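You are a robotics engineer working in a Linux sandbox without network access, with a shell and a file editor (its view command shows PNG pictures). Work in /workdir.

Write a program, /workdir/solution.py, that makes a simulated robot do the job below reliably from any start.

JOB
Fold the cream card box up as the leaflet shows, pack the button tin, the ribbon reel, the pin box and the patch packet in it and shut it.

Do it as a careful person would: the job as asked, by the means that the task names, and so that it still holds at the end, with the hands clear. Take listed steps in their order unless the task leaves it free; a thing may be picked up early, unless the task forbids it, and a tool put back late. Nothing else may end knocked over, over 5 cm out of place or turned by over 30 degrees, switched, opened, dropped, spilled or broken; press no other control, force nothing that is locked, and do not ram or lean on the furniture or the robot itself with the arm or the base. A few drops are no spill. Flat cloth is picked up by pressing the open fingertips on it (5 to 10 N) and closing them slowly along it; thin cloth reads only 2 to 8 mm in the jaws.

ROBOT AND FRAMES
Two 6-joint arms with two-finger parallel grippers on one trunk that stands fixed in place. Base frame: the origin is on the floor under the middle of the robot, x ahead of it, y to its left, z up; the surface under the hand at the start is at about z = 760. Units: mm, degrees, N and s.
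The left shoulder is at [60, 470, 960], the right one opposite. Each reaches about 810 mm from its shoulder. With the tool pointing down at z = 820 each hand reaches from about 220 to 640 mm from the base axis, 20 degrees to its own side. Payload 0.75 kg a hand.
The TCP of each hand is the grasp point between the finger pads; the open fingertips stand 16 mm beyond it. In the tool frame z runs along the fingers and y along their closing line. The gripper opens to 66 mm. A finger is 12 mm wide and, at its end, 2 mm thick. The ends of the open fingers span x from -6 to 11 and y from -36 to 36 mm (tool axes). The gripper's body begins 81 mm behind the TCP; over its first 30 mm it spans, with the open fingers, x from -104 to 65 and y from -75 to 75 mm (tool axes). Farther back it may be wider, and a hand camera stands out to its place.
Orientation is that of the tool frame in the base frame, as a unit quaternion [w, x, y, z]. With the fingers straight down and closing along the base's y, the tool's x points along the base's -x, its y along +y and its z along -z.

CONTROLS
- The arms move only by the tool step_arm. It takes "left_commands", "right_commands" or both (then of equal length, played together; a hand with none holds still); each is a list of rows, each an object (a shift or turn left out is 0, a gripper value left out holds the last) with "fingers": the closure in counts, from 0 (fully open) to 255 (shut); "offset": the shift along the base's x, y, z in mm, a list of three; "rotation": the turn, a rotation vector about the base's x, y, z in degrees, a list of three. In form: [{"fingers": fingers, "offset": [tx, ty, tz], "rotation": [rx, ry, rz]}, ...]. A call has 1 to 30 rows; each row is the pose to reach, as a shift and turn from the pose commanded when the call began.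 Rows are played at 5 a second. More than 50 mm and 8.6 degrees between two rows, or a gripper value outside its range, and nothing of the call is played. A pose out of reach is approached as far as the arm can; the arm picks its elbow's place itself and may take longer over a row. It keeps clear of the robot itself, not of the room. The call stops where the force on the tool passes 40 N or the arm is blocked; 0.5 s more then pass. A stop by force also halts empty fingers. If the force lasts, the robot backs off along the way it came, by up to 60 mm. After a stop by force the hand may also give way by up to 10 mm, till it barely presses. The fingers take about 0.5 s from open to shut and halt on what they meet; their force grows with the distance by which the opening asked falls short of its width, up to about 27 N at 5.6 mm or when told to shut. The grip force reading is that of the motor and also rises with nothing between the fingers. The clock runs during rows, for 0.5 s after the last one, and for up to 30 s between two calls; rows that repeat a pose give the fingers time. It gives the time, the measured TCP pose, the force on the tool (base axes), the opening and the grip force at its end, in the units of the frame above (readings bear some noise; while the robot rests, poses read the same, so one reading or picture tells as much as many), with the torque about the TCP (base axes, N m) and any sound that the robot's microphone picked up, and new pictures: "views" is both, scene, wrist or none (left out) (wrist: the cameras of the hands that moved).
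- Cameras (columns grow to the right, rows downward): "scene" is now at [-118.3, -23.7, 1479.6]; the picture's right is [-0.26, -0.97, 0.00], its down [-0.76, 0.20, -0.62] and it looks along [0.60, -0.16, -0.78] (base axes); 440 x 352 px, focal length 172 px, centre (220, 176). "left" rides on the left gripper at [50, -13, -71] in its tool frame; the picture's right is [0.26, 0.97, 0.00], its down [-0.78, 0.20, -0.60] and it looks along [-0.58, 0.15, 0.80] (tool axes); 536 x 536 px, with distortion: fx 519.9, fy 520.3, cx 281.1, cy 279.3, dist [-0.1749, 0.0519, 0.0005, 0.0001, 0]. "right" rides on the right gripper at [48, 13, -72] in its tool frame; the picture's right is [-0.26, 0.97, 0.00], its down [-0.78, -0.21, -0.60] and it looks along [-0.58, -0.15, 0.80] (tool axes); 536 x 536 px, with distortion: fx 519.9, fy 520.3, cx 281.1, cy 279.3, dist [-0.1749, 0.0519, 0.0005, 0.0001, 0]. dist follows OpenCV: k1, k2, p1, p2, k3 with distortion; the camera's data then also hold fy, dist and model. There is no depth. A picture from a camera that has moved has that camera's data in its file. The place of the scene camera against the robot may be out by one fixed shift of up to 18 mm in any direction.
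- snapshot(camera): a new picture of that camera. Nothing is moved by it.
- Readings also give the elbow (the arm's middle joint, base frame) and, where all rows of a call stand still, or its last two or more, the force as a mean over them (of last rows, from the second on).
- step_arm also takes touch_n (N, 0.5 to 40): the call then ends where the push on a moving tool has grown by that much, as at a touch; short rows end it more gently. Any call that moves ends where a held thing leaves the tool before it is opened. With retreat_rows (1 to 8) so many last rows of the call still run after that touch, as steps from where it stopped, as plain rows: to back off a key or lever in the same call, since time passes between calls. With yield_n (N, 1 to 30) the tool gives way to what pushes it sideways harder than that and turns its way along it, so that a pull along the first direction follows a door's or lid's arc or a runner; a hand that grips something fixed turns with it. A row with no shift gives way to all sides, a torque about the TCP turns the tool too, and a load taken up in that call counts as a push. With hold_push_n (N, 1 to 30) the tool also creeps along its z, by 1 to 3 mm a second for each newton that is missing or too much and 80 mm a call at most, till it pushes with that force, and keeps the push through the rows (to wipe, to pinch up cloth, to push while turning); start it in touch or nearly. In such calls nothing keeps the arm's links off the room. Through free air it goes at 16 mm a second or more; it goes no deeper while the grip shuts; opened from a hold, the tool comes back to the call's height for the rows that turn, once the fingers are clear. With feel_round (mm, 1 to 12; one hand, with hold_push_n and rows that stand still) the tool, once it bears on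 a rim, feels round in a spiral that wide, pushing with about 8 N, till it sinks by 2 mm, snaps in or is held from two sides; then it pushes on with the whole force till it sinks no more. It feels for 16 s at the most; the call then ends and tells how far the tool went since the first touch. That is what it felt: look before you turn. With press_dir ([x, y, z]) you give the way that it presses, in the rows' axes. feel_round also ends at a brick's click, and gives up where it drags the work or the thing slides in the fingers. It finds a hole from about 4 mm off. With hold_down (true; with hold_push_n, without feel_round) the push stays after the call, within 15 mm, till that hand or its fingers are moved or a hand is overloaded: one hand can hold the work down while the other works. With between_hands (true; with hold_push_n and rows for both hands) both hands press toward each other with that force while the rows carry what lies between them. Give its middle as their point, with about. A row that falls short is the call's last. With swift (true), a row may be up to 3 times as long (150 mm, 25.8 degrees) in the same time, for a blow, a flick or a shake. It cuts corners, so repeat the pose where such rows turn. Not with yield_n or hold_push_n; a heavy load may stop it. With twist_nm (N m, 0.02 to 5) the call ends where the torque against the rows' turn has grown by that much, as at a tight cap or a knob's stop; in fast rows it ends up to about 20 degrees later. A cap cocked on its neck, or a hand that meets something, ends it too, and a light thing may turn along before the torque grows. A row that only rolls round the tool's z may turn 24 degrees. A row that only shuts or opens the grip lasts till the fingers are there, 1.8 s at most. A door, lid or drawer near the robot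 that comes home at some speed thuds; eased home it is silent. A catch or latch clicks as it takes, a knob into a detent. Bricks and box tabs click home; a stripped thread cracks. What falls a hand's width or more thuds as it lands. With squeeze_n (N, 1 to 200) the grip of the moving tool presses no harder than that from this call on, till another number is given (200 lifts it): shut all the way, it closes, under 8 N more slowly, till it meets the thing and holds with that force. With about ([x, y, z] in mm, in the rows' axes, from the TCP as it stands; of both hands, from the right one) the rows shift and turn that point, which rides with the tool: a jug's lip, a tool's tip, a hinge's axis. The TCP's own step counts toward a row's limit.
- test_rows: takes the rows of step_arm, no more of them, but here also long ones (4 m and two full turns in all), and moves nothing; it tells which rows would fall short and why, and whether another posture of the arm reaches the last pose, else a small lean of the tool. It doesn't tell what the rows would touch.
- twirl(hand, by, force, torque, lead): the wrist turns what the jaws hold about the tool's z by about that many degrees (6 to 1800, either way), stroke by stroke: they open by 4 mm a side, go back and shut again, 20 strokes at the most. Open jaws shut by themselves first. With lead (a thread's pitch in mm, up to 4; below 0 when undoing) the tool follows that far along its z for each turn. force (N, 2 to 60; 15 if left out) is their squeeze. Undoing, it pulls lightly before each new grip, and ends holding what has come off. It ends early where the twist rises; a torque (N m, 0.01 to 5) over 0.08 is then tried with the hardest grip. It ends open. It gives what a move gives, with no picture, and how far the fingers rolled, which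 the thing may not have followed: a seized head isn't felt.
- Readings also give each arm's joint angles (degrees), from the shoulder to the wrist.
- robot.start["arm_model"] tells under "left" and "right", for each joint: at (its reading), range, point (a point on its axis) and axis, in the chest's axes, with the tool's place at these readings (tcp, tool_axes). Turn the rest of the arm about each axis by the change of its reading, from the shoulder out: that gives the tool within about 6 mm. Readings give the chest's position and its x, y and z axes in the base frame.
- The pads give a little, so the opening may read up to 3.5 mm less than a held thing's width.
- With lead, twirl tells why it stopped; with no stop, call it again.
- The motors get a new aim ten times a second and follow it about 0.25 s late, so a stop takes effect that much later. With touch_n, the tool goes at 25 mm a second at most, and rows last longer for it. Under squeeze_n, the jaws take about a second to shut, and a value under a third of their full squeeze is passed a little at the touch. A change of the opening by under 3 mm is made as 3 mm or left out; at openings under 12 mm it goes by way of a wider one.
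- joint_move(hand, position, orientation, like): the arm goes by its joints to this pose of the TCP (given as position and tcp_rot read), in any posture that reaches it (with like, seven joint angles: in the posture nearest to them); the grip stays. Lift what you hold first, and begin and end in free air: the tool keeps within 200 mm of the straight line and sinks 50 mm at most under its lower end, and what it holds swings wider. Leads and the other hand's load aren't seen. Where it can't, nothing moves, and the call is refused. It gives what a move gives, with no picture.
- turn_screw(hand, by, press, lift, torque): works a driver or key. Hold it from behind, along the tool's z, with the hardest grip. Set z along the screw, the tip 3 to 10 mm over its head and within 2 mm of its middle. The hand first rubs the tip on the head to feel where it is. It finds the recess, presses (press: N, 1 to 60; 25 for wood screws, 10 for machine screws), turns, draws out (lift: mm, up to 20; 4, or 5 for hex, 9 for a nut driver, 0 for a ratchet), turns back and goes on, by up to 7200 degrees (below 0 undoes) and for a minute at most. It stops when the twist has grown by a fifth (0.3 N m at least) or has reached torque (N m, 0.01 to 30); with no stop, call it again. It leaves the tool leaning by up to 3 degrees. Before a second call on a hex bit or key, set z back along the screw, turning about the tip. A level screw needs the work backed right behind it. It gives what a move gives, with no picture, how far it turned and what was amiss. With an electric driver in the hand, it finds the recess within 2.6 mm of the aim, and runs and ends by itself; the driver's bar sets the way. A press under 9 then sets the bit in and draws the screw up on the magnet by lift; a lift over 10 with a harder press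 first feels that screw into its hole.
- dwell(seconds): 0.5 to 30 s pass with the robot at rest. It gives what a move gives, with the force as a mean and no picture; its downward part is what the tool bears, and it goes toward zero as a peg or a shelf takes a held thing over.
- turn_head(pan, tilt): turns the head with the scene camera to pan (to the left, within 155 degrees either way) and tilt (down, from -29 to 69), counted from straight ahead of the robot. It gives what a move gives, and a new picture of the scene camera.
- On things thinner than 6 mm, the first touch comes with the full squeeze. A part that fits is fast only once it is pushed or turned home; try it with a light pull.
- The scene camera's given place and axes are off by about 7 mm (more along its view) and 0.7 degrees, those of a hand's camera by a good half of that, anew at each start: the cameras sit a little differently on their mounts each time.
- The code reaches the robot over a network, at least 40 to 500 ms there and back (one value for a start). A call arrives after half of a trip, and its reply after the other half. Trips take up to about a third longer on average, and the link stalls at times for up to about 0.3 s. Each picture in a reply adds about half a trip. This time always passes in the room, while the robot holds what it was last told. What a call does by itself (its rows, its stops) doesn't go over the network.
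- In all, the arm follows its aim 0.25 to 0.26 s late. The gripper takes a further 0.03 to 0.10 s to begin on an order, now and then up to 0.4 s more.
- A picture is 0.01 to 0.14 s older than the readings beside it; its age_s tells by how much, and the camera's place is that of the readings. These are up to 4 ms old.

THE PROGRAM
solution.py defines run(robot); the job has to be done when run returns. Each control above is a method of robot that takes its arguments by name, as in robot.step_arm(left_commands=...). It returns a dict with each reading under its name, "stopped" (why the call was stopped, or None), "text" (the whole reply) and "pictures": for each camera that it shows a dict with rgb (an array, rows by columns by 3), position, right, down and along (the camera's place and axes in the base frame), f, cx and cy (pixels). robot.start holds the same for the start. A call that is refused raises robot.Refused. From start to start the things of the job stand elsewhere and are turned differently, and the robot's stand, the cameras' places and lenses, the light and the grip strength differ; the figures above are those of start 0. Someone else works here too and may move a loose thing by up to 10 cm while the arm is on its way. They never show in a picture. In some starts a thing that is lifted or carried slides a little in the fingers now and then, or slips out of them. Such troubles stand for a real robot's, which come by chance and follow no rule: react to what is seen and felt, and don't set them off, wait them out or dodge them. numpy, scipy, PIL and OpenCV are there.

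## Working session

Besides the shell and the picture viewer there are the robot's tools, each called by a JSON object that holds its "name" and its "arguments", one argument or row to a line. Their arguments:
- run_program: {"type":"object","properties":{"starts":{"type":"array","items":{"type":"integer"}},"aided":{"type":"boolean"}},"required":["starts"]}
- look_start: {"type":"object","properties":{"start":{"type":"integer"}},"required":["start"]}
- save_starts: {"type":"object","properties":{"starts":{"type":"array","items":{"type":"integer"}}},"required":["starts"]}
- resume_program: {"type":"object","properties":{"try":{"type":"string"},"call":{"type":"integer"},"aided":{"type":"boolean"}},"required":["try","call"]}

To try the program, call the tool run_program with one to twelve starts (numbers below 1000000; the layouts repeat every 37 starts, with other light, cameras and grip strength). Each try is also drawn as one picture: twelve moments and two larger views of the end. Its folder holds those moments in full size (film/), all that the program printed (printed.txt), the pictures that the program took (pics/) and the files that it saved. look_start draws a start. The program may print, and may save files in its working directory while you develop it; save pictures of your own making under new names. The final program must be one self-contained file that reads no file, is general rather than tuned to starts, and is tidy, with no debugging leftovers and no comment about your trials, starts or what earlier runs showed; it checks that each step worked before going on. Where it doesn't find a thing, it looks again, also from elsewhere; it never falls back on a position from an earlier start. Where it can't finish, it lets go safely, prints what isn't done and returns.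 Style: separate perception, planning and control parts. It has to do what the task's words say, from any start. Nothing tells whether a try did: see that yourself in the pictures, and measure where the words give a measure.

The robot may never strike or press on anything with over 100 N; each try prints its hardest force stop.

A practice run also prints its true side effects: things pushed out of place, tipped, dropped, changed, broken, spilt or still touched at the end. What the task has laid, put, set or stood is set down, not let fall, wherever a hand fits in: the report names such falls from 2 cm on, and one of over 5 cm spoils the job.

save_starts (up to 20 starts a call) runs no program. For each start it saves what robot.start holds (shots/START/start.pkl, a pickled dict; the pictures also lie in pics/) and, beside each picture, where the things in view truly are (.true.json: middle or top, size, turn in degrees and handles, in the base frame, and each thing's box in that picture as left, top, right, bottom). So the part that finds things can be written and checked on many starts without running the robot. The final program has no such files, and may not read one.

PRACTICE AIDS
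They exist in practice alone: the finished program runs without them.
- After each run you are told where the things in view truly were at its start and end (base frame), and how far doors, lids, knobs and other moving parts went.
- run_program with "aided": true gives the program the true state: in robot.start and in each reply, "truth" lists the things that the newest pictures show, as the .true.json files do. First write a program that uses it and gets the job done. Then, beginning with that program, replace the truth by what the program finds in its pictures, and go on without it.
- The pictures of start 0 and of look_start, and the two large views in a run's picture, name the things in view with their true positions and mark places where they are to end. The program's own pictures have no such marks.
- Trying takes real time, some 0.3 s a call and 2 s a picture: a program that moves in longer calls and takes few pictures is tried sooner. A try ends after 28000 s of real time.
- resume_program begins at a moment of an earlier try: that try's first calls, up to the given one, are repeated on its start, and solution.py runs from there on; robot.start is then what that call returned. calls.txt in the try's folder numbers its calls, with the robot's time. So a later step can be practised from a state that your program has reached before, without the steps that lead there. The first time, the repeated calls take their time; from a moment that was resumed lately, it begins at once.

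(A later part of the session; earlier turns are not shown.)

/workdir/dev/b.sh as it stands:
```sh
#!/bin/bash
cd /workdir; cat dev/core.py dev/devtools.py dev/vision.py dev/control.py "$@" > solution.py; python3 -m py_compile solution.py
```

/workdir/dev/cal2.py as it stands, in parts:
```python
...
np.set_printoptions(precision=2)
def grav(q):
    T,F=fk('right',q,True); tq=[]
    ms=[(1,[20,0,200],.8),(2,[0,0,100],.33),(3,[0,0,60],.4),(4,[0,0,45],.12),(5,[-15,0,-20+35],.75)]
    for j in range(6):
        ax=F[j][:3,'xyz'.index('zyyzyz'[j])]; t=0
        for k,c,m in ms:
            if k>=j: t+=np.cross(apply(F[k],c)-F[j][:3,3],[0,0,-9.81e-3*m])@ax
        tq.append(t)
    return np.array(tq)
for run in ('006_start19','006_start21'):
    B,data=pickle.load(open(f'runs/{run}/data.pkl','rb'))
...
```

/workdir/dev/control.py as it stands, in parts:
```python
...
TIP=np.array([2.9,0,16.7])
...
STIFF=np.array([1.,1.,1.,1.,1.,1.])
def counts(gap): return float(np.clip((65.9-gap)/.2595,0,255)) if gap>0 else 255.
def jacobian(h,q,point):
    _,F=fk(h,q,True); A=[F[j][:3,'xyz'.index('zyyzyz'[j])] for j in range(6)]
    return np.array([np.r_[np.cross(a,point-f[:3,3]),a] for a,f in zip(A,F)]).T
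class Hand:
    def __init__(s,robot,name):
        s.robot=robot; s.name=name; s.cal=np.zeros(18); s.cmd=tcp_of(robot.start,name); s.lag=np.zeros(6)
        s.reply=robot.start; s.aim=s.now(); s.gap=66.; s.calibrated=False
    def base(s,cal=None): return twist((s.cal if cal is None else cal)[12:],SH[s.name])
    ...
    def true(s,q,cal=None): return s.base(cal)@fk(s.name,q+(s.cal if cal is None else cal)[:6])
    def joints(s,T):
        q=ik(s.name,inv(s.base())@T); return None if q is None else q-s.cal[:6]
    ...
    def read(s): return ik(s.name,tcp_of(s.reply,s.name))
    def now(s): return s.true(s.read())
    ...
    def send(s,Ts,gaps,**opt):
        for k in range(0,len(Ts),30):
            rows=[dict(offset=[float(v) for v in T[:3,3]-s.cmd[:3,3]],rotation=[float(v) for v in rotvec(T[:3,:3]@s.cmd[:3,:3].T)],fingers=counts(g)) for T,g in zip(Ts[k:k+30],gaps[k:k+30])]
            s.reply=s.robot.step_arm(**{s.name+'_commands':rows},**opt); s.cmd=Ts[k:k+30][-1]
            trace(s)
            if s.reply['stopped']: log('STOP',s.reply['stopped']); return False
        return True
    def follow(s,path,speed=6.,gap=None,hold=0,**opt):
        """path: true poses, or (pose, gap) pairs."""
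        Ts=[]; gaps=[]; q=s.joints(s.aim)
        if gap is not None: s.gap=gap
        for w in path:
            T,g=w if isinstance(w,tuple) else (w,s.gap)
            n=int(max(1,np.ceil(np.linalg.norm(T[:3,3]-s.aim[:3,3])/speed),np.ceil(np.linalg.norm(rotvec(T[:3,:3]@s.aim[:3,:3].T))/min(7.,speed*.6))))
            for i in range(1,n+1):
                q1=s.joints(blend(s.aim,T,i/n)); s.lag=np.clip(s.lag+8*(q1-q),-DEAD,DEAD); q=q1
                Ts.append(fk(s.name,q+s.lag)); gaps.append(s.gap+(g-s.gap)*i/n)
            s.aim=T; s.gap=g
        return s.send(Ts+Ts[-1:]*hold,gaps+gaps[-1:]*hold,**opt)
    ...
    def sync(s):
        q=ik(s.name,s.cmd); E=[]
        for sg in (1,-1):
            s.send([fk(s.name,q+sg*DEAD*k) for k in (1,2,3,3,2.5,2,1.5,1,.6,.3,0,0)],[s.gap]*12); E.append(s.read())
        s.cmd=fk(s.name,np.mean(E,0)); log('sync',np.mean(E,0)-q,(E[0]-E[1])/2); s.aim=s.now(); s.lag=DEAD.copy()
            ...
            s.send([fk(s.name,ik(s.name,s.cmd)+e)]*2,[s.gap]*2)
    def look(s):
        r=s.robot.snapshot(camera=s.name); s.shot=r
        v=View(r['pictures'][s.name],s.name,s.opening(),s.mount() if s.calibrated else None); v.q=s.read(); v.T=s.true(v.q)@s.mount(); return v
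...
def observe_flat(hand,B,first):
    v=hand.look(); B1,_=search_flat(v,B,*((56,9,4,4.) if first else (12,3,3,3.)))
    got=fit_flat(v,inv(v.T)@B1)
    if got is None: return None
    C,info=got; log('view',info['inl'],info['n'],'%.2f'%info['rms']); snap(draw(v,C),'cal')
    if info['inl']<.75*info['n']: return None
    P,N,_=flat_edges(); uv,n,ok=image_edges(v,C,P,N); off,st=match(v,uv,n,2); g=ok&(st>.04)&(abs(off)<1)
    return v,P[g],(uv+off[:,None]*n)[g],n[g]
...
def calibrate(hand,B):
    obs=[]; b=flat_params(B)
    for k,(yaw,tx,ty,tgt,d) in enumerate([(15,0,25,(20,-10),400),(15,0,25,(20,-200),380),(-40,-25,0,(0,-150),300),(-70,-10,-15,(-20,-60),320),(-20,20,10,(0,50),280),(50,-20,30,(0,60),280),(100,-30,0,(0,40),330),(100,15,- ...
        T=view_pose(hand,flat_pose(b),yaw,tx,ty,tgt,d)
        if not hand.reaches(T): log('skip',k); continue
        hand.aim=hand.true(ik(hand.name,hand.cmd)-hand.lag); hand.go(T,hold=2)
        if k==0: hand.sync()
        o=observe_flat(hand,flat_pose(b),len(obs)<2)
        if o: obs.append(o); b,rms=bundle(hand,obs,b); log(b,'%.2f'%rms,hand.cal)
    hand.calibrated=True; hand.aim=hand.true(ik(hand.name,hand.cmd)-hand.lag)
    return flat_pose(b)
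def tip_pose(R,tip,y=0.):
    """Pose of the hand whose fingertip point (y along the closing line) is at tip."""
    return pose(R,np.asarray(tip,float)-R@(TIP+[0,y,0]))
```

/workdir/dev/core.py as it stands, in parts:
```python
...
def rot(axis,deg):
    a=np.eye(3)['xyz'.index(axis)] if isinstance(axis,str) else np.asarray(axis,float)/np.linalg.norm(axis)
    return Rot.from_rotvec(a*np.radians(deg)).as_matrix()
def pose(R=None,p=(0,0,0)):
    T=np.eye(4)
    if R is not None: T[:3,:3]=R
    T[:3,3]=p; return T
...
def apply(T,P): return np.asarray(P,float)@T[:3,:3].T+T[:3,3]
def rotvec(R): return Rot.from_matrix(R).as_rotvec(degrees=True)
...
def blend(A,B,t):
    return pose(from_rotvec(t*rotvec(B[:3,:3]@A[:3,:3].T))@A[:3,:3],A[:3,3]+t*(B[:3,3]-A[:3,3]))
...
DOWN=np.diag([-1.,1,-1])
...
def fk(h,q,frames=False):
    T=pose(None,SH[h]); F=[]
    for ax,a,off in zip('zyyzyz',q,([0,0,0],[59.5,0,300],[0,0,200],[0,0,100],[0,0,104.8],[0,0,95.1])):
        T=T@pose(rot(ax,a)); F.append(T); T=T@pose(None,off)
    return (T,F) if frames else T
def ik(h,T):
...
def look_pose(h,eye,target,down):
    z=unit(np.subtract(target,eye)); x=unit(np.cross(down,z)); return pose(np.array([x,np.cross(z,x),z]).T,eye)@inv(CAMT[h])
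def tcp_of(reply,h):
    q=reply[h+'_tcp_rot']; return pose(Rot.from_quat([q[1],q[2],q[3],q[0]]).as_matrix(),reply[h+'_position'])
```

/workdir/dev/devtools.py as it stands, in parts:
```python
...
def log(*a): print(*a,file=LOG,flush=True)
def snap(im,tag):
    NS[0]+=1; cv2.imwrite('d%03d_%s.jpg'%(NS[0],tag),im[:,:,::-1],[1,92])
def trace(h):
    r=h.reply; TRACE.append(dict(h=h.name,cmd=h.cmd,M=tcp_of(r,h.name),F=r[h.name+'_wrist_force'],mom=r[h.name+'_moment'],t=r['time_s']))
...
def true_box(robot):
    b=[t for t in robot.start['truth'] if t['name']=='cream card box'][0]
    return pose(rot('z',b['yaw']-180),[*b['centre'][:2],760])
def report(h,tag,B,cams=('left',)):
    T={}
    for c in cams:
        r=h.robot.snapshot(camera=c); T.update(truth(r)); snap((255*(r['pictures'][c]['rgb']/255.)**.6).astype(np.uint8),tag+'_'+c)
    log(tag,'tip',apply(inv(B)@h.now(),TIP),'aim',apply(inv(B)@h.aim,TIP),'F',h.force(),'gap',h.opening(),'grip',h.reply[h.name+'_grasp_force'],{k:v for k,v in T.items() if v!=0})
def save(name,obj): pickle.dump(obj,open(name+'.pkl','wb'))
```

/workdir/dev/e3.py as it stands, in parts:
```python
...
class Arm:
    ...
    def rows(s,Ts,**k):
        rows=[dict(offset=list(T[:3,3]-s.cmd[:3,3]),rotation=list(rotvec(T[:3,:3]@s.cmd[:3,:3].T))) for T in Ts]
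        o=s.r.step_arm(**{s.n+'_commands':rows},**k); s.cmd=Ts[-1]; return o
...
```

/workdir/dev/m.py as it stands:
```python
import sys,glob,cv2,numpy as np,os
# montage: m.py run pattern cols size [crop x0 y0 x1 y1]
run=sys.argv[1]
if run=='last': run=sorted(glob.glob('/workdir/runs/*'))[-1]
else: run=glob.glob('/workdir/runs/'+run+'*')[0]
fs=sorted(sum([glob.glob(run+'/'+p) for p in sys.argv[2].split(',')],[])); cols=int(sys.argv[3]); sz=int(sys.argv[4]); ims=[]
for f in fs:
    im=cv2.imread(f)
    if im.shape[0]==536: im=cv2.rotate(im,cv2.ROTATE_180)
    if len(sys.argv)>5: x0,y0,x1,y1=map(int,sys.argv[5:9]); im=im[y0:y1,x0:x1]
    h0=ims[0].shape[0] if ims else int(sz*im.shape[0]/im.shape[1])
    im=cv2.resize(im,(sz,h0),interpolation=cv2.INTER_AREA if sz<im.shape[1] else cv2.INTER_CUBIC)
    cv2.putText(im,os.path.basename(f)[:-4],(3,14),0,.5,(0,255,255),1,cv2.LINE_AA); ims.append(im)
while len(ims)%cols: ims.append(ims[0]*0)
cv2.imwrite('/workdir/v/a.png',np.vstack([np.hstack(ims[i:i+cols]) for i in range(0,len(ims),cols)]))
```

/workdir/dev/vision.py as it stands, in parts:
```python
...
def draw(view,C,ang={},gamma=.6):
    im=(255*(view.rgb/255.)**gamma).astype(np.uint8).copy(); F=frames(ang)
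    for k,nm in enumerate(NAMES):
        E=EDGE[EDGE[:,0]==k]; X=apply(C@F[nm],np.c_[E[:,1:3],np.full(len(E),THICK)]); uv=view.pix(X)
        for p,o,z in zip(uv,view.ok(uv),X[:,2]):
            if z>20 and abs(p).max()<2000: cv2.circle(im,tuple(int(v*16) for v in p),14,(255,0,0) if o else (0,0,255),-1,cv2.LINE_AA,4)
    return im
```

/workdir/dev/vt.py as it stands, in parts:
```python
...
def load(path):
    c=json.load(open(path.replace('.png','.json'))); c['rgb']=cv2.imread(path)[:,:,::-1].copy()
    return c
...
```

View /workdir/v/a.png

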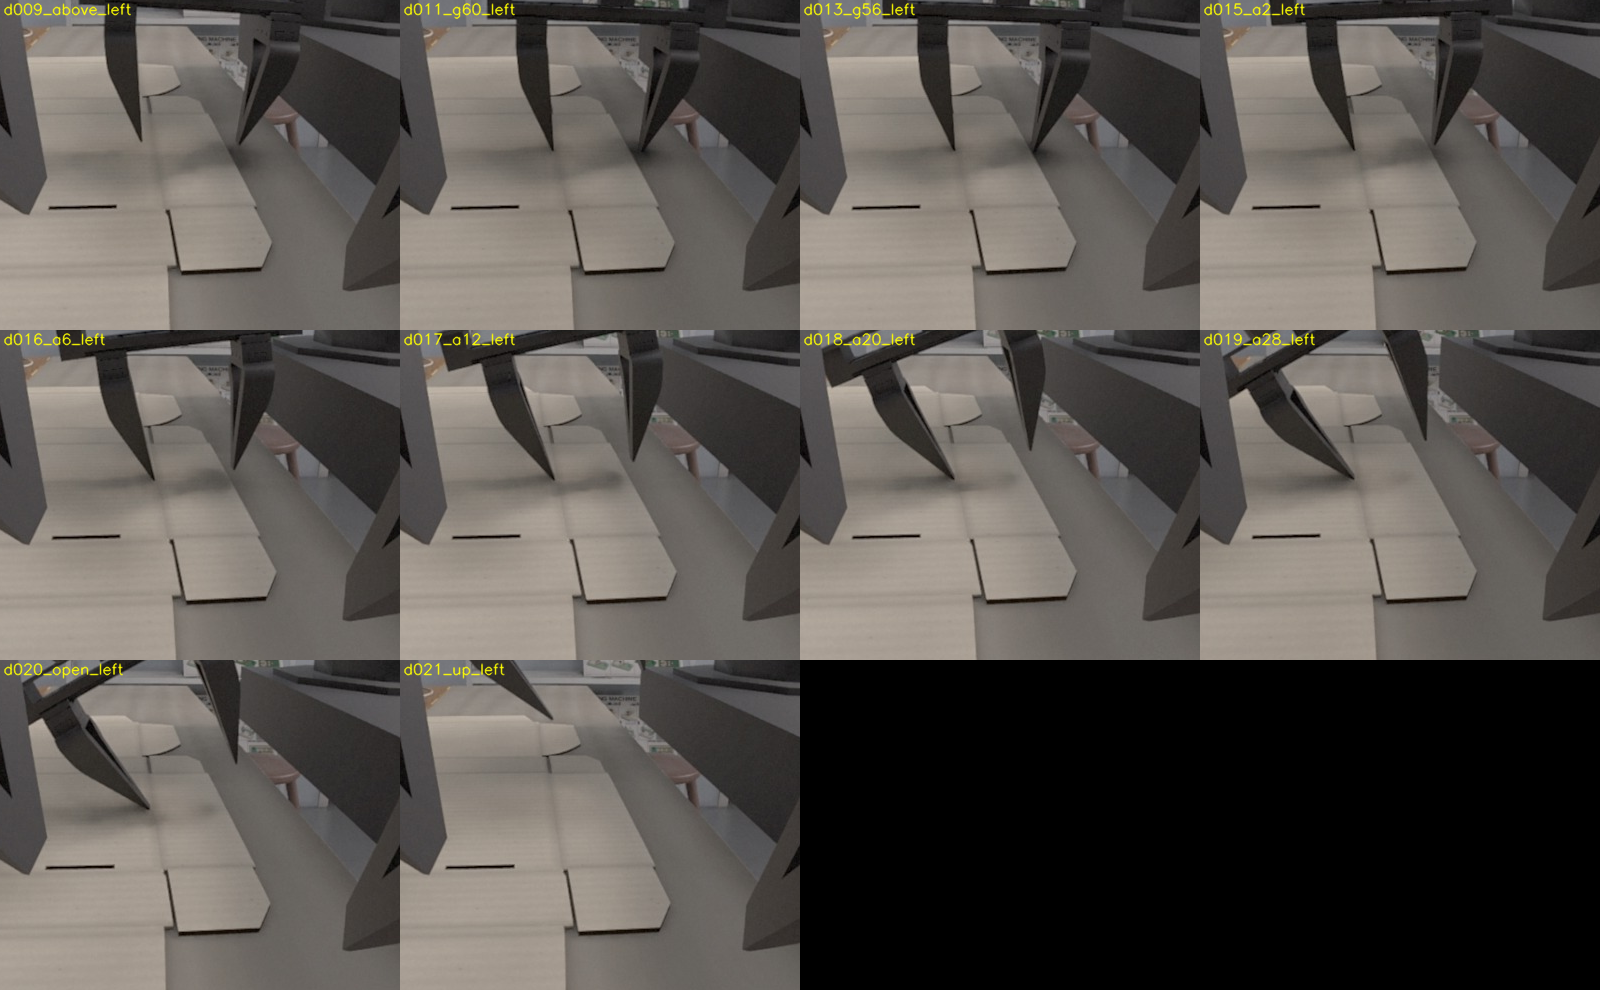

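```bash
cd /workdir; cat > dev/an1.py <<'EOF'
import pickle,glob,sys
exec(open('dev/core.py').read()); exec(open('dev/vision.py').read()); exec(open('dev/control.py').read())
np.set_printoptions(precision=2)
tr=[t for t in pickle.load(open(sorted(glob.glob('runs/*/trace.pkl'))[-1],'rb')) if t['h']=='right']
for t in tr[3:]:
    q=ik('right',t['M']); e=ik('right',t['cmd'])-q; J=jacobian('right',q,t['M'][:3,3]); J[:3]/=1000
    tau=J.T@np.r_[t['F'],t['mom']]
    print(np.round(q),'cmd-q',e,'tau',tau)
EOF
python3 dev/an1.py
```

```text
[ -5.   2.  93.  -0. 111. -16.] cmd-q [-0.01  0.62  0.36 -0.55 -0.29  0.03] tau [ 0.06 -0.09  0.04  0.04  0.21 -0.05]
[ 46.  15. 112. -17.  74.  99.] cmd-q [-0.48  0.61 -0.78  0.8  -0.59  0.1 ] tau [-0.14  0.    0.84  0.14  0.46  0.01]
[ 57.  11. 108. -19.  66. 140.] cmd-q [-0.5  -1.17  0.21  0.37 -2.32  0.25] tau [-0.08  0.9   0.75  0.16  0.11  0.04]
[ 28.   2. 114.  25.  67.  41.] cmd-q [-0.61  1.14 -0.94  1.11  0.28 -1.1 ] tau [ 0.31  0.12  1.   -0.12  0.53 -0.01]
[ 33.  35.  66.   4. 116.  -6.] cmd-q [ 0.33  0.75 -1.03 -0.52  0.51 -0.15] tau [ 0.08  0.1   0.7   0.06  0.37 -0.01]
[ 40.  14.  87. -20. 100. -56.] cmd-q [ 0.6  -0.97  0.86 -1.05 -0.8   0.88] tau [ 0.39  0.24 -1.14  0.01 -0.85 -0.02]
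[  11.   -0.  134.   25.   38. -101.] cmd-q [ 0.83  0.73  0.46 -1.15 -2.38  1.94] tau [ 0.11 -0.29 -0.37  0.09  0.02  0.  ]
[ 39.  -0. 137.   0.  42. -46.] cmd-q [ 0.85  1.73 -1.25 -1.87 -0.09  2.41] tau [-0.18 -0.01  0.41  0.01  0.15  0.07]
[ 39.  10. 139.   0.  30. -46.] cmd-q [ 0.87  1.77 -0.69 -2.54 -0.37  3.41] tau [-0.08 -0.19 -0.14  0.05  0.02  0.05]
[ 39.  11. 139.  -3.  30. -42.] cmd-q [ 0.9   1.76 -1.39 -2.2  -0.16  3.17] tau [-0.15  0.19  1.16 -0.01  0.63  0.01]
[ 40.  11. 138.  -2.  30. -42.] cmd-q [ 0.75  1.45 -1.   -1.92 -0.5   2.8 ] tau [-0.09  0.12  0.76  0.01  0.31  0.01]
[ 40.  11. 138.  -2.  30. -42.] cmd-q [ 0.59  1.12 -0.56 -1.87 -0.31  2.63] tau [ 0.1  -0.12 -0.37 -0.01 -0.09 -0.03]
[ 39.  11. 139.  -1.  29. -44.] cmd-q [ 0.35  1.46 -0.6  -1.67 -0.59  2.51] tau [ 0.02  0.11 -0.32 -0.01 -0.13 -0.  ]
[ 39.  11. 140.  -1.  28. -45.] cmd-q [ 0.4   1.62 -0.66 -1.75 -0.34  2.64] tau [ 0.04 -0.24 -0.23 -0.03  0.04 -0.03]
[ 39.  11. 140.  -1.  28. -45.] cmd-q [ 0.41  1.64 -0.61 -1.77 -0.51  2.68] tau [-0.23 -0.46 -0.48 -0.1  -0.02 -0.01]
[ 39.  12. 140.  -1.  28. -44.] cmd-q [ 0.4   1.67 -0.64 -1.8  -0.4   2.55] tau [-0.04 -0.41 -0.79 -0.03 -0.23 -0.01]
[ 39.  12. 140.  -1.  28. -44.] cmd-q [ 0.39  1.79 -0.68 -1.82 -0.49  2.56] tau [ 0.3  -0.49 -0.55  0.08 -0.09 -0.01]
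[ 39.  12. 140.  -1.  28. -44.] cmd-q [ 0.39  1.78 -0.71 -1.84 -0.45  2.59] tau [ 0.13 -0.67 -0.8   0.03 -0.17 -0.  ]
[ 38.  12. 139.   0.  28. -46.] cmd-q [ 0.21  1.85 -1.39 -2.26 -0.04  3.18] tau [ 0.22 -1.98  0.99 -0.    0.93  0.03]
[ 38.  12. 139.   0.  28. -46.] cmd-q [ 0.31  1.81 -1.2  -2.46 -0.21  3.2 ] tau [ 0.2  -1.65  0.81 -0.02  0.76 -0.  ]
[ 36.  13. 136.   5.  34. -53.] cmd-q [ 0.24  1.74 -1.18 -1.6  -0.35  2.24] tau [ 0.36 -0.97  0.34  0.09  0.41 -0.  ]
[ 34.  15. 133.   9.  38. -57.] cmd-q [ 0.24  1.72 -1.29 -1.39 -0.12  1.78] tau [ 0.41 -1.62  0.6   0.09  0.83  0.02]
[ 32.  17. 129.  12.  46. -61.] cmd-q [ 0.24  1.59 -1.24 -1.01 -0.23  1.3 ] tau [ 0.13 -1.26  0.2   0.04  0.54  0.03]
[ 29.  21. 123.  15.  56. -65.] cmd-q [ 0.28  1.37 -1.06 -0.88 -0.53  0.73] tau [-0.09 -1.16  0.32 -0.14  0.63  0.01]
[ 27.  25. 117.  17.  65. -68.] cmd-q [ 0.46  1.41 -1.28 -0.96 -0.22  0.73] tau [ 0.03 -1.25  0.85 -0.17  1.07  0.03]
[ 27.  25. 118.  17.  65. -67.] cmd-q [ 0.87 -0.06 -0.24 -0.81 -0.81  0.8 ] tau [-0.35 -0.61 -1.29  0.05 -0.45  0.04]
[ 27.  16. 117.  16.  75. -65.] cmd-q [ 0.79 -0.17 -1.04 -1.04 -0.27  0.96] tau [ 0.06  0.19  0.1   0.04 -0.16  0.01]
```

```bash
cd /workdir; cat > dev/an1.py <<'EOF'
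import pickle,glob,sys
exec(open('dev/core.py').read()); exec(open('dev/vision.py').read()); exec(open('dev/control.py').read())
np.set_printoptions(precision=2)
tr=[t for t in pickle.load(open(sorted(glob.glob('runs/*/trace.pkl'))[-1],'rb')) if t['h']=='right']
for t in tr[:12]+tr[15:20:2]+tr[-4:]:
    print('M-cmd',t['M'][:3,3]-t['cmd'][:3,3],'base',rotvec(t['M'][:3,:3]@t['cmd'][:3,:3].T),'tool',rotvec(t['cmd'][:3,:3].T@t['M'][:3,:3]),t['F'])
# run 006: no sync, command counted from the first reading
B,data=pickle.load(open('runs/006_start19/data.pkl','rb'))
E=[]
for o in data:
    M=tcp_of(o,'right'); c=o['cmd']; E.append(np.r_[M[:3,3]-c[:3,3],rotvec(M[:3,:3]@c[:3,:3].T),rotvec(c[:3,:3].T@M[:3,:3])])
E=np.array(E); print(E.mean(0),E.std(0)); print(E[:18].mean(0),E[18:].mean(0))
s=pickle.load(open('shots/19/start.pkl','rb')); print(s['right_position'],s['right_tcp_rot'],rotvec(DOWN.T@tcp_of(s,'right')[:3,:3]))
EOF
python3 dev/an1.py
```

```text
M-cmd [ 1.52  1.47 -2.73] base [-0.34  0.97 -0.52] tool [-0.17  0.96  0.62] [-0.6, 0.0, -2.6]
M-cmd [ 0.42  1.67 -3.93] base [-0.22  1.34 -0.29] tool [-0.28  1.3   0.37] [1.2, -0.1, -0.6]
M-cmd [ 3.02 -0.73  4.77] base [ 0.34 -0.71 -0.6 ] tool [-0.35 -0.84  0.4 ] [-0.3, 0.2, 0.0]
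M-cmd [-0.41  1.87  4.81] base [ 0.49 -0.73 -0.02] tool [-0.3  -0.8  -0.23] [-0.3, 0.1, 0.6]
M-cmd [-3.32 -3.69  2.34] base [-1.03  0.02  0.91] tool [ 0.48 -1.02 -0.79] [-2.0, -2.0, 0.5]
M-cmd [-4.7  -5.34 -5.74] base [-3.06  1.2   0.23] tool [ 1.82 -2.49 -1.17] [-0.2, -0.3, -2.2]
M-cmd [-4.89 -2.27  0.85] base [-0.95 -0.5  -0.03] tool [ 0.65 -0.85  0.04] [-2.8, -1.2, -0.4]
M-cmd [-1.62 -1.76  1.06] base [ 0.47  0.05 -0.57] tool [-0.64 -0.32  0.19] [-2.9, -1.7, -0.5]
M-cmd [ 0.6   0.24 -2.97] base [ 0.22  1.72 -0.32] tool [-1.63 -0.37 -0.57] [3.8, 3.4, 0.2]
M-cmd [-1.93 -0.02  5.85] base [1.01 0.71 0.91] tool [-0.86 -1.16 -0.52] [0.4, 0.4, 1.1]
M-cmd [-4.75 -3.39  3.62] base [1.2  0.49 0.18] tool [-0.61 -1.15 -0.16] [-0.8, -1.2, 0.2]
M-cmd [-1.38 -0.69  6.36] base [1.39 0.25 0.35] tool [-0.4  -1.36 -0.32] [0.2, 0.0, 0.8]
M-cmd [-2.53 -0.61  5.22] base [0.76 0.3  0.69] tool [-0.38 -0.73 -0.68] [0.9, 0.8, -0.8]
M-cmd [-1.86 -0.29  6.  ] base [0.92 0.14 0.71] tool [-0.24 -0.91 -0.7 ] [1.2, -0.2, 1.7]
M-cmd [-1.88 -0.12  6.59] base [1.01 0.06 0.56] tool [-0.17 -1.   -0.55] [0.0, 1.4, 1.6]
M-cmd [-4.82 -1.15  5.62] base [ 0.72  0.46 -0.25] tool [-0.53 -0.71 -0.03] [-1.8, -1.8, 5.2]
M-cmd [-4.44 -1.4   5.64] base [ 0.89  0.33 -0.56] tool [-0.43 -1.01  0.05] [-3.2, -2.3, 6.3]
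M-cmd [-2.03 -2.68  1.01] base [ 0.49  1.24 -0.67] tool [-1.3  -0.63  0.39] [3.1, 0.9, 0.6]
M-cmd [-5.69 -3.4  -2.24] base [ 0.52  1.66 -0.59] tool [-1.71 -0.59  0.3 ] [-0.3, 0.2, -1.0]
[-1.25 -0.03  2.08  0.28  0.38 -0.15 -0.5  -0.57  0.11] [1.6  1.36 2.38 0.8  0.68 0.4  0.78 0.45 0.31]
[-1.11 -0.26  1.68  0.14  0.43 -0.12 -0.45 -0.55  0.15] [-1.39  0.19  2.49  0.43  0.33 -0.17 -0.54 -0.6   0.08]
[430.1, -297.4, 1001.6] [-0.007, -0.002, 1.0, -0.004] [ 0.46  0.8  -0.23]
```

```bash
cd /workdir; cat > dev/e5.py <<'EOF'
def run(robot):
    R=Hand(robot,'right'); R.cmd[:3,:3]=DOWN; rng=np.random.default_rng(2)
    q=ik('right',R.cmd)
    for i in range(24):
        while True:
            T=pose(rot('x',rng.uniform(-40,40))@rot('y',rng.uniform(-40,40))@rot('z',rng.uniform(-60,100))@DOWN,[rng.uniform(280,480),rng.uniform(-520,-130),rng.uniform(850,900)])
            q1=ik('right',T)
            if q1 is not None and 25<q1[4]<118 and q1[2]>30 and abs(q1[5])<160 and abs(q1-q).max()<80: break
        n=int(np.ceil(abs(q1-q).max()/3.5))+3
        R.send([fk('right',q+(q1-q)*(k+1)/n) for k in range(n)],[66]*n); q=q1
        for rep in range(4):
            d=rng.choice([-1,1],6)*np.array([1.5,2.5,1.5,2.5,2.5,2.5]); n=(5,10)[rep%2]
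            R.send([fk('right',q+d*(k+1)/n) for k in range(n)],[66]*n); q=q+d
            TRACE[-1]['dir']=np.sign(d)
    save('trace',TRACE)
EOF
dev/b.sh dev/e5.py; cat > dev/an2.py <<'EOF'
import pickle,glob,sys
exec(open('dev/core.py').read()); exec(open('dev/vision.py').read()); exec(open('dev/control.py').read())
s=open('dev/cal2.py').read(); exec(s[s.index('def grav'):s.index('for run in')])
np.set_printoptions(precision=2)
for f in sorted(glob.glob('runs/*/trace.pkl'))[-2:]:
    tr=[t for t in pickle.load(open(f,'rb')) if 'dir' in t]
    Q=np.array([ik('right',t['M']) for t in tr]); G=np.array([grav(q) for q in Q]); S=np.array([t['dir'] for t in tr])
    def res(x): 
        E=np.array([q-ik('right',pose(None,x[:3])@t['cmd']) for q,t in zip(Q,tr)])
        return (E-(x[3:9]*G-S*(x[9:15]+x[15:21]*abs(G))+x[21:27])).ravel()
    sol=least_squares(lambda x:np.r_[res(x),x[:3]*.01,x[3:9]*.01,x[15:21]*.01,x[21:]*2],np.zeros(27))
    print(f,sol.x[:3]); print(sol.x[3:].reshape(-1,6)); print('res',res(sol.x).reshape(-1,6).std(0),'G',G.mean(0),G.std(0))
    tau=[]
    for q,t in zip(Q,tr):
        J=jacobian('right',q,t['M'][:3,3]); J[:3]/=1000; tau.append(J.T@np.r_[t['F'],t['mom']])
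    tau=np.array(tau); print('tau mean',tau.mean(0),'tau*dir',(tau*S).mean(0),'sd',(tau-S*(tau*S).mean(0)).std(0))
EOF
```

```text
(no output)
```

{"name": "run_program", "arguments": {
  "starts": [19,21]
}}

```text
start 19: the program ran to its end; ended at 312 s after 120 calls; force stops 0; side effects: none; picture: runs/009_start19/film.png
truly, at the start (base frame, mm): cream card box middle [395.0, -300.0, 761.0], turned 180.0 degrees; button tin middle [425.0, 136.0, 774.0], turned -106.0 degrees; cream card box inside top [395.0, -302.0, 763.0], turned 180.0 degrees; ribbon reel middle [319.0, 77.0, 774.0], turned -106.0 degrees; pin box middle [402.0, 53.0, 773.0], turned -106.0 degrees; patch packet middle [342.0, 160.0, 774.0], turned -106.0 degrees; cream card box left side middle [517.0, -300.0, 761.0], turned to -0.0 degrees (shut 90.0, open 0.0); cream card box front wall middle [395.0, -183.0, 761.0], turned to -0.0 degrees (shut 90.0, open 0.0); cream card box back wall middle [395.0, -418.0, 761.0], turned to -0.0 degrees (shut 90.0, open 0.0); cream card box left front ear middle [517.0, -183.0, 761.0], turned to -0.0 degrees (shut 90.0, open 0.0); cream card box wall top middle [395.0, -154.0, 761.0], turned to 0.0 degrees (shut 90.0, open 0.0); cream card box left back ear middle [517.0, -417.0, 761.0], turned to 0.0 degrees (shut 90.0, open 0.0); cream card box right side middle [273.0, -300.0, 761.0], turned to 0.0 degrees (shut 90.0, open 0.0); leaflet middle [673.0, -370.0, 893.0], turned -97.0 degrees; cream card box inner wall middle [395.0, -126.0, 761.0], turned to 0.0 degrees (shut 90.0, open 0.0); wooden tray middle [372.0, 107.0, 766.0], turned -106.0 degrees
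truly, at the end (base frame, mm): cream card box middle [395.0, -300.0, 761.0], turned 180.0 degrees; button tin middle [425.0, 136.0, 774.0], turned -106.0 degrees; cream card box inside top [395.0, -302.0, 763.0], turned 180.0 degrees; ribbon reel middle [319.0, 77.0, 774.0], turned -106.0 degrees; pin box middle [402.0, 53.0, 773.0], turned -106.0 degrees; patch packet middle [342.0, 160.0, 774.0], turned -106.0 degrees; cream card box right back ear middle [273.0, -417.0, 761.0], turned to 0.0 degrees (shut 90.0, open 0.0); cream card box right lid wing middle [283.0, -533.0, 761.0], turned to 0.0 degrees (shut 90.0, open 0.0); cream card box back wall middle [395.0, -418.0, 761.0], turned to -0.0 degrees (shut 90.0, open 0.0); cream card box lid middle [395.0, -530.0, 761.0], turned to 0.0 degrees (shut 90.0, open 0.0); cream card box right side middle [273.0, -300.0, 761.0], turned to 0.0 degrees (shut 90.0, open 0.0); cream card box lid flap middle [395.0, -637.0, 761.0], turned to 0.0 degrees (shut 90.0, open 0.0); cream card box left lid wing middle [507.0, -533.0, 761.0], turned to 0.0 degrees (shut 90.0, open 0.0); cream card box left back ear middle [517.0, -417.0, 761.0], turned to 0.0 degrees (shut 90.0, open 0.0); cream card box left side middle [517.0, -300.0, 761.0], turned to -0.0 degrees (shut 90.0, open 0.0); cream card box right front ear middle [273.0, -183.0, 761.0], turned to -0.0 degrees (shut 90.0, open 0.0)
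truly, parts that move: cream card box left side turns from 90 (shut) to 0 (open) degrees: -0 at the start, -0 to -0 on the way, -0 at the end; cream card box front wall turns from 90 (shut) to 0 (open) degrees: -0 at the start, -0 to -0 on the way, -0 at the end; cream card box back wall turns from 90 (shut) to 0 (open) degrees: -0 at the start, -0 to -0 on the way, -0 at the end; cream card box left front ear turns from 90 (shut) to 0 (open) degrees: -0 at the start, -0 to -0 on the way, -0 at the end; cream card box wall top turns from 90 (shut) to 0 (open) degrees: 0 at the start, 0 to 0 on the way, 0 at the end; cream card box left back ear turns from 90 (shut) to 0 (open) degrees: 0 at the start, 0 to 0 on the way, 0 at the end; cream card box right side turns from 90 (shut) to 0 (open) degrees: 0 at the start, 0 to 0 on the way, 0 at the end; cream card box inner wall turns from 90 (shut) to 0 (open) degrees: 0 at the start, 0 to 0 on the way, 0 at the end

start 21: the program ran to its end; ended at 346 s after 120 calls; force stops 0; side effects: none; picture: runs/009_start21/film.png
truly, at the start (base frame, mm): cream card box middle [445.0, -350.0, 761.0], turned 180.0 degrees; button tin middle [398.0, 31.0, 774.0], turned 96.0 degrees; cream card box inside top [445.0, -352.0, 763.0], turned 180.0 degrees; ribbon reel middle [475.0, 126.0, 774.0], turned 96.0 degrees; pin box middle [390.0, 117.0, 773.0], turned 96.0 degrees; patch packet middle [484.0, 40.0, 774.0], turned 96.0 degrees; wooden tray middle [437.0, 78.0, 766.0], turned 96.0 degrees; cream card box front wall middle [445.0, -233.0, 761.0], turned to -0.0 degrees (shut 90.0, open 0.0); cream card box wall top middle [445.0, -204.0, 761.0], turned to 0.0 degrees (shut 90.0, open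 0.0); cream card box inner wall middle [445.0, -176.0, 761.0], turned to 0.0 degrees (shut 90.0, open 0.0); cream card box right front ear middle [323.0, -233.0, 761.0], turned to -0.0 degrees (shut 90.0, open 0.0); cream card box right side middle [323.0, -350.0, 761.0], turned to 0.0 degrees (shut 90.0, open 0.0); cream card box left front ear middle [567.0, -233.0, 761.0], turned to -0.0 degrees (shut 90.0, open 0.0); cream card box left side middle [567.0, -350.0, 761.0], turned to -0.0 degrees (shut 90.0, open 0.0); cream card box back wall middle [445.0, -468.0, 761.0], turned to -0.0 degrees (shut 90.0, open 0.0); cream card box right back ear middle [323.0, -467.0, 761.0], turned to 0.0 degrees (shut 90.0, open 0.0)
truly, at the end (base frame, mm): cream card box middle [445.0, -350.0, 761.0], turned 180.0 degrees; button tin middle [398.0, 31.0, 774.0], turned 96.0 degrees; cream card box inside top [445.0, -352.0, 763.0], turned 180.0 degrees; ribbon reel middle [475.0, 126.0, 774.0], turned 96.0 degrees; pin box middle [390.0, 117.0, 773.0], turned 96.0 degrees; patch packet middle [484.0, 40.0, 774.0], turned 96.0 degrees; cream card box right back ear middle [323.0, -467.0, 761.0], turned to 0.0 degrees (shut 90.0, open 0.0); cream card box right lid wing middle [333.0, -583.0, 761.0], turned to 0.0 degrees (shut 90.0, open 0.0); cream card box right side middle [323.0, -350.0, 761.0], turned to 0.0 degrees (shut 90.0, open 0.0); cream card box back wall middle [445.0, -468.0, 761.0], turned to -0.0 degrees (shut 90.0, open 0.0); cream card box lid middle [445.0, -580.0, 761.0], turned to 0.0 degrees (shut 90.0, open 0.0); cream card box right front ear middle [323.0, -233.0, 761.0], turned to -0.0 degrees (shut 90.0, open 0.0); wooden tray middle [437.0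, 78.0, 766.0], turned 96.0 degrees; cream card box lid flap middle [445.0, -687.0, 761.0], turned to 0.0 degrees (shut 90.0, open 0.0); cream card box left back ear middle [567.0, -467.0, 761.0], turned to 0.0 degrees (shut 90.0, open 0.0); cream card box front wall middle [445.0, -233.0, 761.0], turned to -0.0 degrees (shut 90.0, open 0.0)
truly, parts that move: cream card box front wall turns from 90 (shut) to 0 (open) degrees: -0 at the start, -0 to -0 on the way, -0 at the end; cream card box wall top turns from 90 (shut) to 0 (open) degrees: 0 at the start, 0 to 0 on the way, 0 at the end; cream card box inner wall turns from 90 (shut) to 0 (open) degrees: 0 at the start, 0 to 0 on the way, 0 at the end; cream card box right front ear turns from 90 (shut) to 0 (open) degrees: -0 at the start, -0 to -0 on the way, -0 at the end; cream card box right side turns from 90 (shut) to 0 (open) degrees: 0 at the start, 0 to 0 on the way, 0 at the end; cream card box left front ear turns from 90 (shut) to 0 (open) degrees: -0 at the start, -0 to -0 on the way, -0 at the end; cream card box left side turns from 90 (shut) to 0 (open) degrees: -0 at the start, -0 to -0 on the way, -0 at the end; cream card box back wall turns from 90 (shut) to 0 (open) degrees: -0 at the start, -0 to -0 on the way, -0 at the end
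```

```bash
cd /workdir; python3 dev/an2.py
```

```text
runs/009_start19/trace.pkl [1.01 0.67 7.7 ]
[[ 0.    0.14  0.15  0.26  0.28 -0.56]
 [ 0.17  0.15  0.5   0.22  0.23  0.19]
 [ 0.    0.09 -0.04  0.    0.06 -1.16]
 [ 0.   -0.03  0.09  0.05 -0.25 -0.21]]
res [0.11 0.12 0.14 0.19 0.16 0.2 ] G [ 0.    5.73  2.94  0.04 -0.25 -0.  ] [0.   1.64 0.53 0.29 0.27 0.04]
tau mean [-0.02  0.07 -0.13  0.01 -0.13  0.  ] tau*dir [-0.04 -0.25 -0.59 -0.03 -0.1  -0.01] sd [0.21 0.33 0.39 0.15 0.42 0.02]
runs/009_start21/trace.pkl [ 0.14 -0.3   7.52]
[[-0.    0.14  0.11  0.37  0.19 -0.81]
 [ 0.2   0.25  0.15  0.17  0.21  0.17]
 [-0.    0.08  0.05  0.04  0.03 -0.64]
 [-0.04  0.04  0.03  0.35 -0.14 -0.4 ]]
res [0.12 0.16 0.21 0.17 0.24 0.25] G [ 0.    5.72  2.93  0.03 -0.25 -0.  ] [0.   1.64 0.53 0.29 0.27 0.04]
tau mean [ 0.02  0.09 -0.08  0.02 -0.1   0.  ] tau*dir [-0.03 -0.27 -0.43 -0.03 -0.04 -0.  ] sd [0.23 0.3  0.38 0.13 0.4  0.03]
```

```bash
cd /workdir; python3 - <<'EOF'
s=open('dev/control.py').read()
a=s.index('DEAD='); b=s.index('def counts')
s=s[:a]+'''GIVE=np.array([.14,.14,.13,.3,.28,.3])
def gravity(h,q):
    _,F=fk(h,q,True); tq=np.zeros(6)
    for k,c,m in ((1,[20,0,200],.8),(2,[0,0,100],.33),(3,[0,0,60],.4),(4,[0,0,45],.12),(5,[-15,0,15],.75)):
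        p=apply(F[k],c)
        for j in range(1,k+1):
            a=F[j][:3,'xyz'.index('zyyzyz'[j])]; d=p-F[j][:3,3]; tq[j]+=9.81e-3*m*(d[0]*a[1]-d[1]*a[0])
    return tq
def dead_band(g): return np.array([.18,.2+.085*abs(g[1]),.33,.2,.23,.15])
'''+s[b:]
s=s.replace("s.cmd=tcp_of(robot.start,name); s.lag=np.zeros(6)\n        s.reply=robot.start; s.aim=s.now()","s.lag=np.zeros(6); s.bias=np.zeros(6); s.push=np.zeros(3)\n        s.reply=robot.start; s.q=s.read(); s.cmd=fk(name,s.q-GIVE*gravity(name,s.q))")
a=s.index('    def follow'); b=s.index('    def look(')
s=s[:a]+'''    @property
    def aim(s): return s.true(s.q)
    def order(s,q,push):
        g=gravity(s.name,q); s.lag=np.clip(s.lag+10*(q-s.q),-1,1); s.q=q
        tq=jacobian(s.name,q,apply(fk(s.name,q),TIP))[:3].T@push/1000
        return fk(s.name,q+GIVE*(tq-g)+s.lag*dead_band(g)+s.bias)
    def follow(s,path,speed=6.,gap=None,hold=0,push=(0,0,0),**opt):
        """path: true poses, or (pose, gap) pairs."""
        Ts=[]; gaps=[]; push=np.asarray(push,float)
        if gap is not None: s.gap=gap
        for w in path:
            T,g=w if isinstance(w,tuple) else (w,s.gap); A=s.aim
            n=int(max(1,np.ceil(np.linalg.norm(T[:3,3]-A[:3,3])/speed),np.ceil(np.linalg.norm(rotvec(T[:3,:3]@A[:3,:3].T))/min(7.,speed*.6))))
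            for i in range(1,n+1):
                s.push=s.push+np.clip(push-s.push,-2,2)
                Ts.append(s.order(s.joints(blend(A,T,i/n)),s.push)); gaps.append(s.gap+(g-s.gap)*i/n)
            s.gap=g
        for _ in range(hold):
            s.push=s.push+np.clip(push-s.push,-2,2); Ts.append(s.order(s.q,s.push)); gaps.append(s.gap)
        return s.send(Ts,gaps,**opt)
    def go(s,T,speed=35.,**k): return s.follow([T],speed,**k)
    def error(s): return apply(s.now(),TIP)-apply(s.aim,TIP)
    def settle(s,tol=.7,tries=3):
        for _ in range(tries):
            e=s.q-s.read(); log('   settle',s.error(),e)
            if np.linalg.norm(s.error())<tol: break
            s.bias+=.8*e; new=np.where(abs(e)>.1,np.sign(e),s.lag); old=s.lag; rows=[]
            for t in (.5,1,1):
                s.lag=old+t*(new-old); rows.append(s.order(s.q,s.push))
            s.send(rows,[s.gap]*3)
'''+s[b:]
s=s.replace("hand.aim=hand.true(ik(hand.name,hand.cmd)-hand.lag); hand.go(T,hold=2)\n        if k==0: hand.sync()","hand.go(T,hold=2)")
s=s.replace("; hand.aim=hand.true(ik(hand.name,hand.cmd)-hand.lag)","").replace("log(b,'%.2f'%rms,hand.cal)","pass").replace("log('view',info['inl'],info['n'],'%.2f'%info['rms']); snap(draw(v,C),'cal')","")
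open('dev/control.py','w').write(s)
EOF
cat >> dev/devtools.py <<'EOF'
def cached_cal(R,robot):
    B=true_box(robot); key='/workdir/dev/cache_%d_%d_%d.pkl'%(B[0,3],-B[1,3],robot.start['right_position'][2])
    if os.path.exists(key):
        R.cal,B=pickle.load(open(key,'rb')); R.calibrated=True; return B
    B=calibrate(R,B)
    try: pickle.dump((R.cal,B),open(key,'wb'))
    except OSError as e: log('no cache',e); save('cal',(R.cal,B))
    return B
EOF
cat > dev/e4.py <<'EOF'
def run(robot):
    R=Hand(robot,'right'); L=Hand(robot,'left')
    B=cached_cal(R,robot)
    L.go(look_pose('left',apply(B,[-110,300,90]),apply(B,[-110,0,10]),[0,0,1]))
    tilt=lambda a: B[:3,:3]@rot('y',a)@rot('z',90)@DOWN
    inner=np.array([-96.5+8,0,3.]); dn=[0,0,-6]
    def P(a,g,dz=0,dx=0): return (tip_pose(tilt(a),apply(B,inner+[dx,0,dz]),-g/2),g)
    R.follow([P(-3,66,60)],30); R.follow([P(-3,66,14)],8); R.settle(); R.follow([P(-3,66,6)],2); R.settle(); report(R,'above',B,('left',))
    R.follow([P(-3,66,0)],1.5,hold=2); report(R,'dz0',B,())
    R.follow([P(-3,66,0)],1.5,hold=4,push=dn); report(R,'push',B,())
    R.follow([P(-3,57,0)],1,hold=3,push=dn); report(R,'g57',B,('left','right'))
    for a in (2,6,12,20,28):
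        R.follow([P(a,57)],2,hold=2,push=dn); report(R,'a%d'%a,B,('left',))
    R.follow([P(28,66)],2,hold=2,push=dn); report(R,'open',B,('left',))
    R.follow([P(28,66,60)],10,hold=2); report(R,'up',B,('left',))
    save('trace',TRACE)
EOF
dev/b.sh dev/e4.py
```

```text
(no output)
```

{"name": "run_program", "arguments": {
  "starts": [19],
  "aided": true
}}

```text
start 19: the program ran to its end; ended at 64 s after 45 calls; force stops 0; side effects: none; picture: runs/010_start19/film.png
truly, at the start (base frame, mm): cream card box middle [395.0, -300.0, 761.0], turned 180.0 degrees; button tin middle [425.0, 136.0, 774.0], turned -106.0 degrees; cream card box inside top [395.0, -302.0, 763.0], turned 180.0 degrees; ribbon reel middle [319.0, 77.0, 774.0], turned -106.0 degrees; pin box middle [402.0, 53.0, 773.0], turned -106.0 degrees; patch packet middle [342.0, 160.0, 774.0], turned -106.0 degrees; cream card box left side middle [517.0, -300.0, 761.0], turned to -0.0 degrees (shut 90.0, open 0.0); cream card box front wall middle [395.0, -183.0, 761.0], turned to -0.0 degrees (shut 90.0, open 0.0); cream card box back wall middle [395.0, -418.0, 761.0], turned to -0.0 degrees (shut 90.0, open 0.0); cream card box left front ear middle [517.0, -183.0, 761.0], turned to -0.0 degrees (shut 90.0, open 0.0); cream card box wall top middle [395.0, -154.0, 761.0], turned to 0.0 degrees (shut 90.0, open 0.0); cream card box left back ear middle [517.0, -417.0, 761.0], turned to 0.0 degrees (shut 90.0, open 0.0); cream card box right side middle [273.0, -300.0, 761.0], turned to 0.0 degrees (shut 90.0, open 0.0); leaflet middle [673.0, -370.0, 893.0], turned -97.0 degrees; cream card box inner wall middle [395.0, -126.0, 761.0], turned to 0.0 degrees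 (shut 90.0, open 0.0); wooden tray middle [372.0, 107.0, 766.0], turned -106.0 degrees
truly, at the end (base frame, mm): cream card box middle [398.0, -301.0, 762.0], turned 180.0 degrees; button tin middle [425.0, 136.0, 774.0], turned -106.0 degrees; cream card box inside top [398.0, -303.0, 763.0], turned 180.0 degrees; ribbon reel middle [319.0, 77.0, 774.0], turned -106.0 degrees; pin box middle [402.0, 53.0, 773.0], turned -106.0 degrees; patch packet middle [342.0, 160.0, 774.0], turned -106.0 degrees; cream card box right side middle [276.0, -300.0, 762.0], turned to 0.0 degrees (shut 90.0, open 0.0); cream card box right front ear middle [277.0, -183.0, 762.0], turned to 0.0 degrees (shut 90.0, open 0.0); cream card box inner wall middle [400.0, -127.0, 762.0], turned to 0.0 degrees (shut 90.0, open 0.0); cream card box wall top middle [400.0, -155.0, 762.0], turned to 0.0 degrees (shut 90.0, open 0.0); cream card box right back ear middle [275.0, -417.0, 762.0], turned to 0.0 degrees (shut 90.0, open 0.0); cream card box front wall middle [399.0, -184.0, 762.0], turned to 0.0 degrees (shut 90.0, open 0.0); cream card box back wall middle [397.0, -418.0, 761.0], turned to -0.0 degrees (shut 90.0, open 0.0); wooden tray middle [372.0, 107.0, 766.0], turned -106.0 degrees; cream card box left side middle [521.0, -302.0, 761.0], turned to -0.0 degrees (shut 90.0, open 0.0); cream card box left front ear middle [521.0, -185.0, 762.0], turned to 0.0 degrees (shut 90.0, open 0.0)
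truly, parts that move: cream card box left side turns from 90 (shut) to 0 (open) degrees: -0 at the start, -0 to -0 on the way, -0 at the end; cream card box front wall turns from 90 (shut) to 0 (open) degrees: -0 at the start, -0 to -0 on the way, 0 at the end; cream card box back wall turns from 90 (shut) to 0 (open) degrees: -0 at the start, -0 to -0 on the way, -0 at the end; cream card box left front ear turns from 90 (shut) to 0 (open) degrees: -0 at the start, -0 to -0 on the way, 0 at the end; cream card box wall top turns from 90 (shut) to 0 (open) degrees: 0 at the start, 0 to 0 on the way, 0 at the end; cream card box left back ear turns from 90 (shut) to 0 (open) degrees: 0 at the start, 0 to 0 on the way, 0 at the end; cream card box right side turns from 90 (shut) to 0 (open) degrees: 0 at the start, 0 to 0 on the way, 0 at the end; cream card box inner wall turns from 90 (shut) to 0 (open) degrees: 0 at the start, 0 to 0 on the way, 0 at the end
```

```bash
cd /workdir; cat $(ls -d runs/* | tail -1)/log.txt; python3 dev/m.py last 'd*_left.jpg' 5 320 120 120 440 400
```

```text
   settle [-0.9  0.4 -1.8] [-0.3 -0.3 -0.2  0.4  0.5 -0.2]
   settle [ 0.  -0.6 -0.7] [ 0.  -0.2  0.1  0.2 -0.1 -0.4]
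   settle [ 0.4 -0.2 -0. ] [ 0.  -0.1  0.2  0.1 -0.3 -0.4]
   settle [1.3 0.2 0.6] [ 0.2  0.1 -0.  -0.2  0.3  0.3]
   settle [-2.6 -1.3 -1.8] [-0.3 -0.4 -0.   0.3 -0.4 -0.8]
   settle [0.9 0.4 0.8] [ 0.1  0.2  0.  -0.2  0.1  0.4]
above tip [-121.4    0.9    7.2] aim [-121.5   -0.     7.3] F [ 0.  -0.2 -0.4] gap 66.1 grip 0.0 {'box': ([395.0, -300.0, 761.0], 0.0, 0)}
dz0 tip [-120.9    0.7    1.5] aim [-121.5   -0.     1.3] F [0.  0.3 1.6] gap 66.1 grip 0.1 {}
push tip [-121.3    0.5    0.8] aim [-121.5   -0.     1.3] F [1.1 0.1 2.1] gap 65.9 grip 0.1 {}
g57 tip [-118.5   -0.4    0.2] aim [-117.     0.     1.5] F [-3.5 -1.4  3.4] gap 56.5 grip 0.0 {'box': ([397.0, -301.0, 762.0], 0.0, 0)}
a2 tip [-117.7   -0.8    2.7] aim [-117.    0.    4.] F [-3.2 -1.9  3.5] gap 56.5 grip 0.1 {'box': ([397.0, -301.0, 762.0], 0.0, 0)}
a6 tip [-117.9   -0.7    4.7] aim [-116.8   -0.     6. ] F [-1.6 -1.5  1.6] gap 56.7 grip 0.6 {'box': ([397.0, -301.0, 762.0], 0.0, 0)}
a12 tip [-117.1   -0.4    8.3] aim [-116.4   -0.     8.9] F [-2.  -1.4  0.9] gap 56.5 grip 0.1 {'box': ([397.0, -301.0, 762.0], 0.0, 0)}
a20 tip [-116.1    0.4   12.1] aim [-115.3   -0.    12.7] F [-2.5 -1.1  1.5] gap 56.5 grip 0.0 {'box': ([397.0, -301.0, 761.0], 0.0, 0)}
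a28 tip [-114.2   -0.    16. ] aim [-113.7    0.    16.4] F [-2.5 -1.3  1.1] gap 56.5 grip 0.0 {'box': ([397.0, -301.0, 762.0], 0.0, 0)}
open tip [-117.7    1.3   18.8] aim [-117.6   -0.    18.5] F [ 2.5  1.2 -2. ] gap 65.5 grip 0.0 {'box': ([398.0, -301.0, 762.0], 0.0, 0)}
up tip [-117.9    1.4   79.6] aim [-117.6   -0.    78.5] F [-0.3 -0.2 -1.7] gap 65.5 grip 0.1 {'box': ([398.0, -301.0, 762.0], 0.0, 0)}
```

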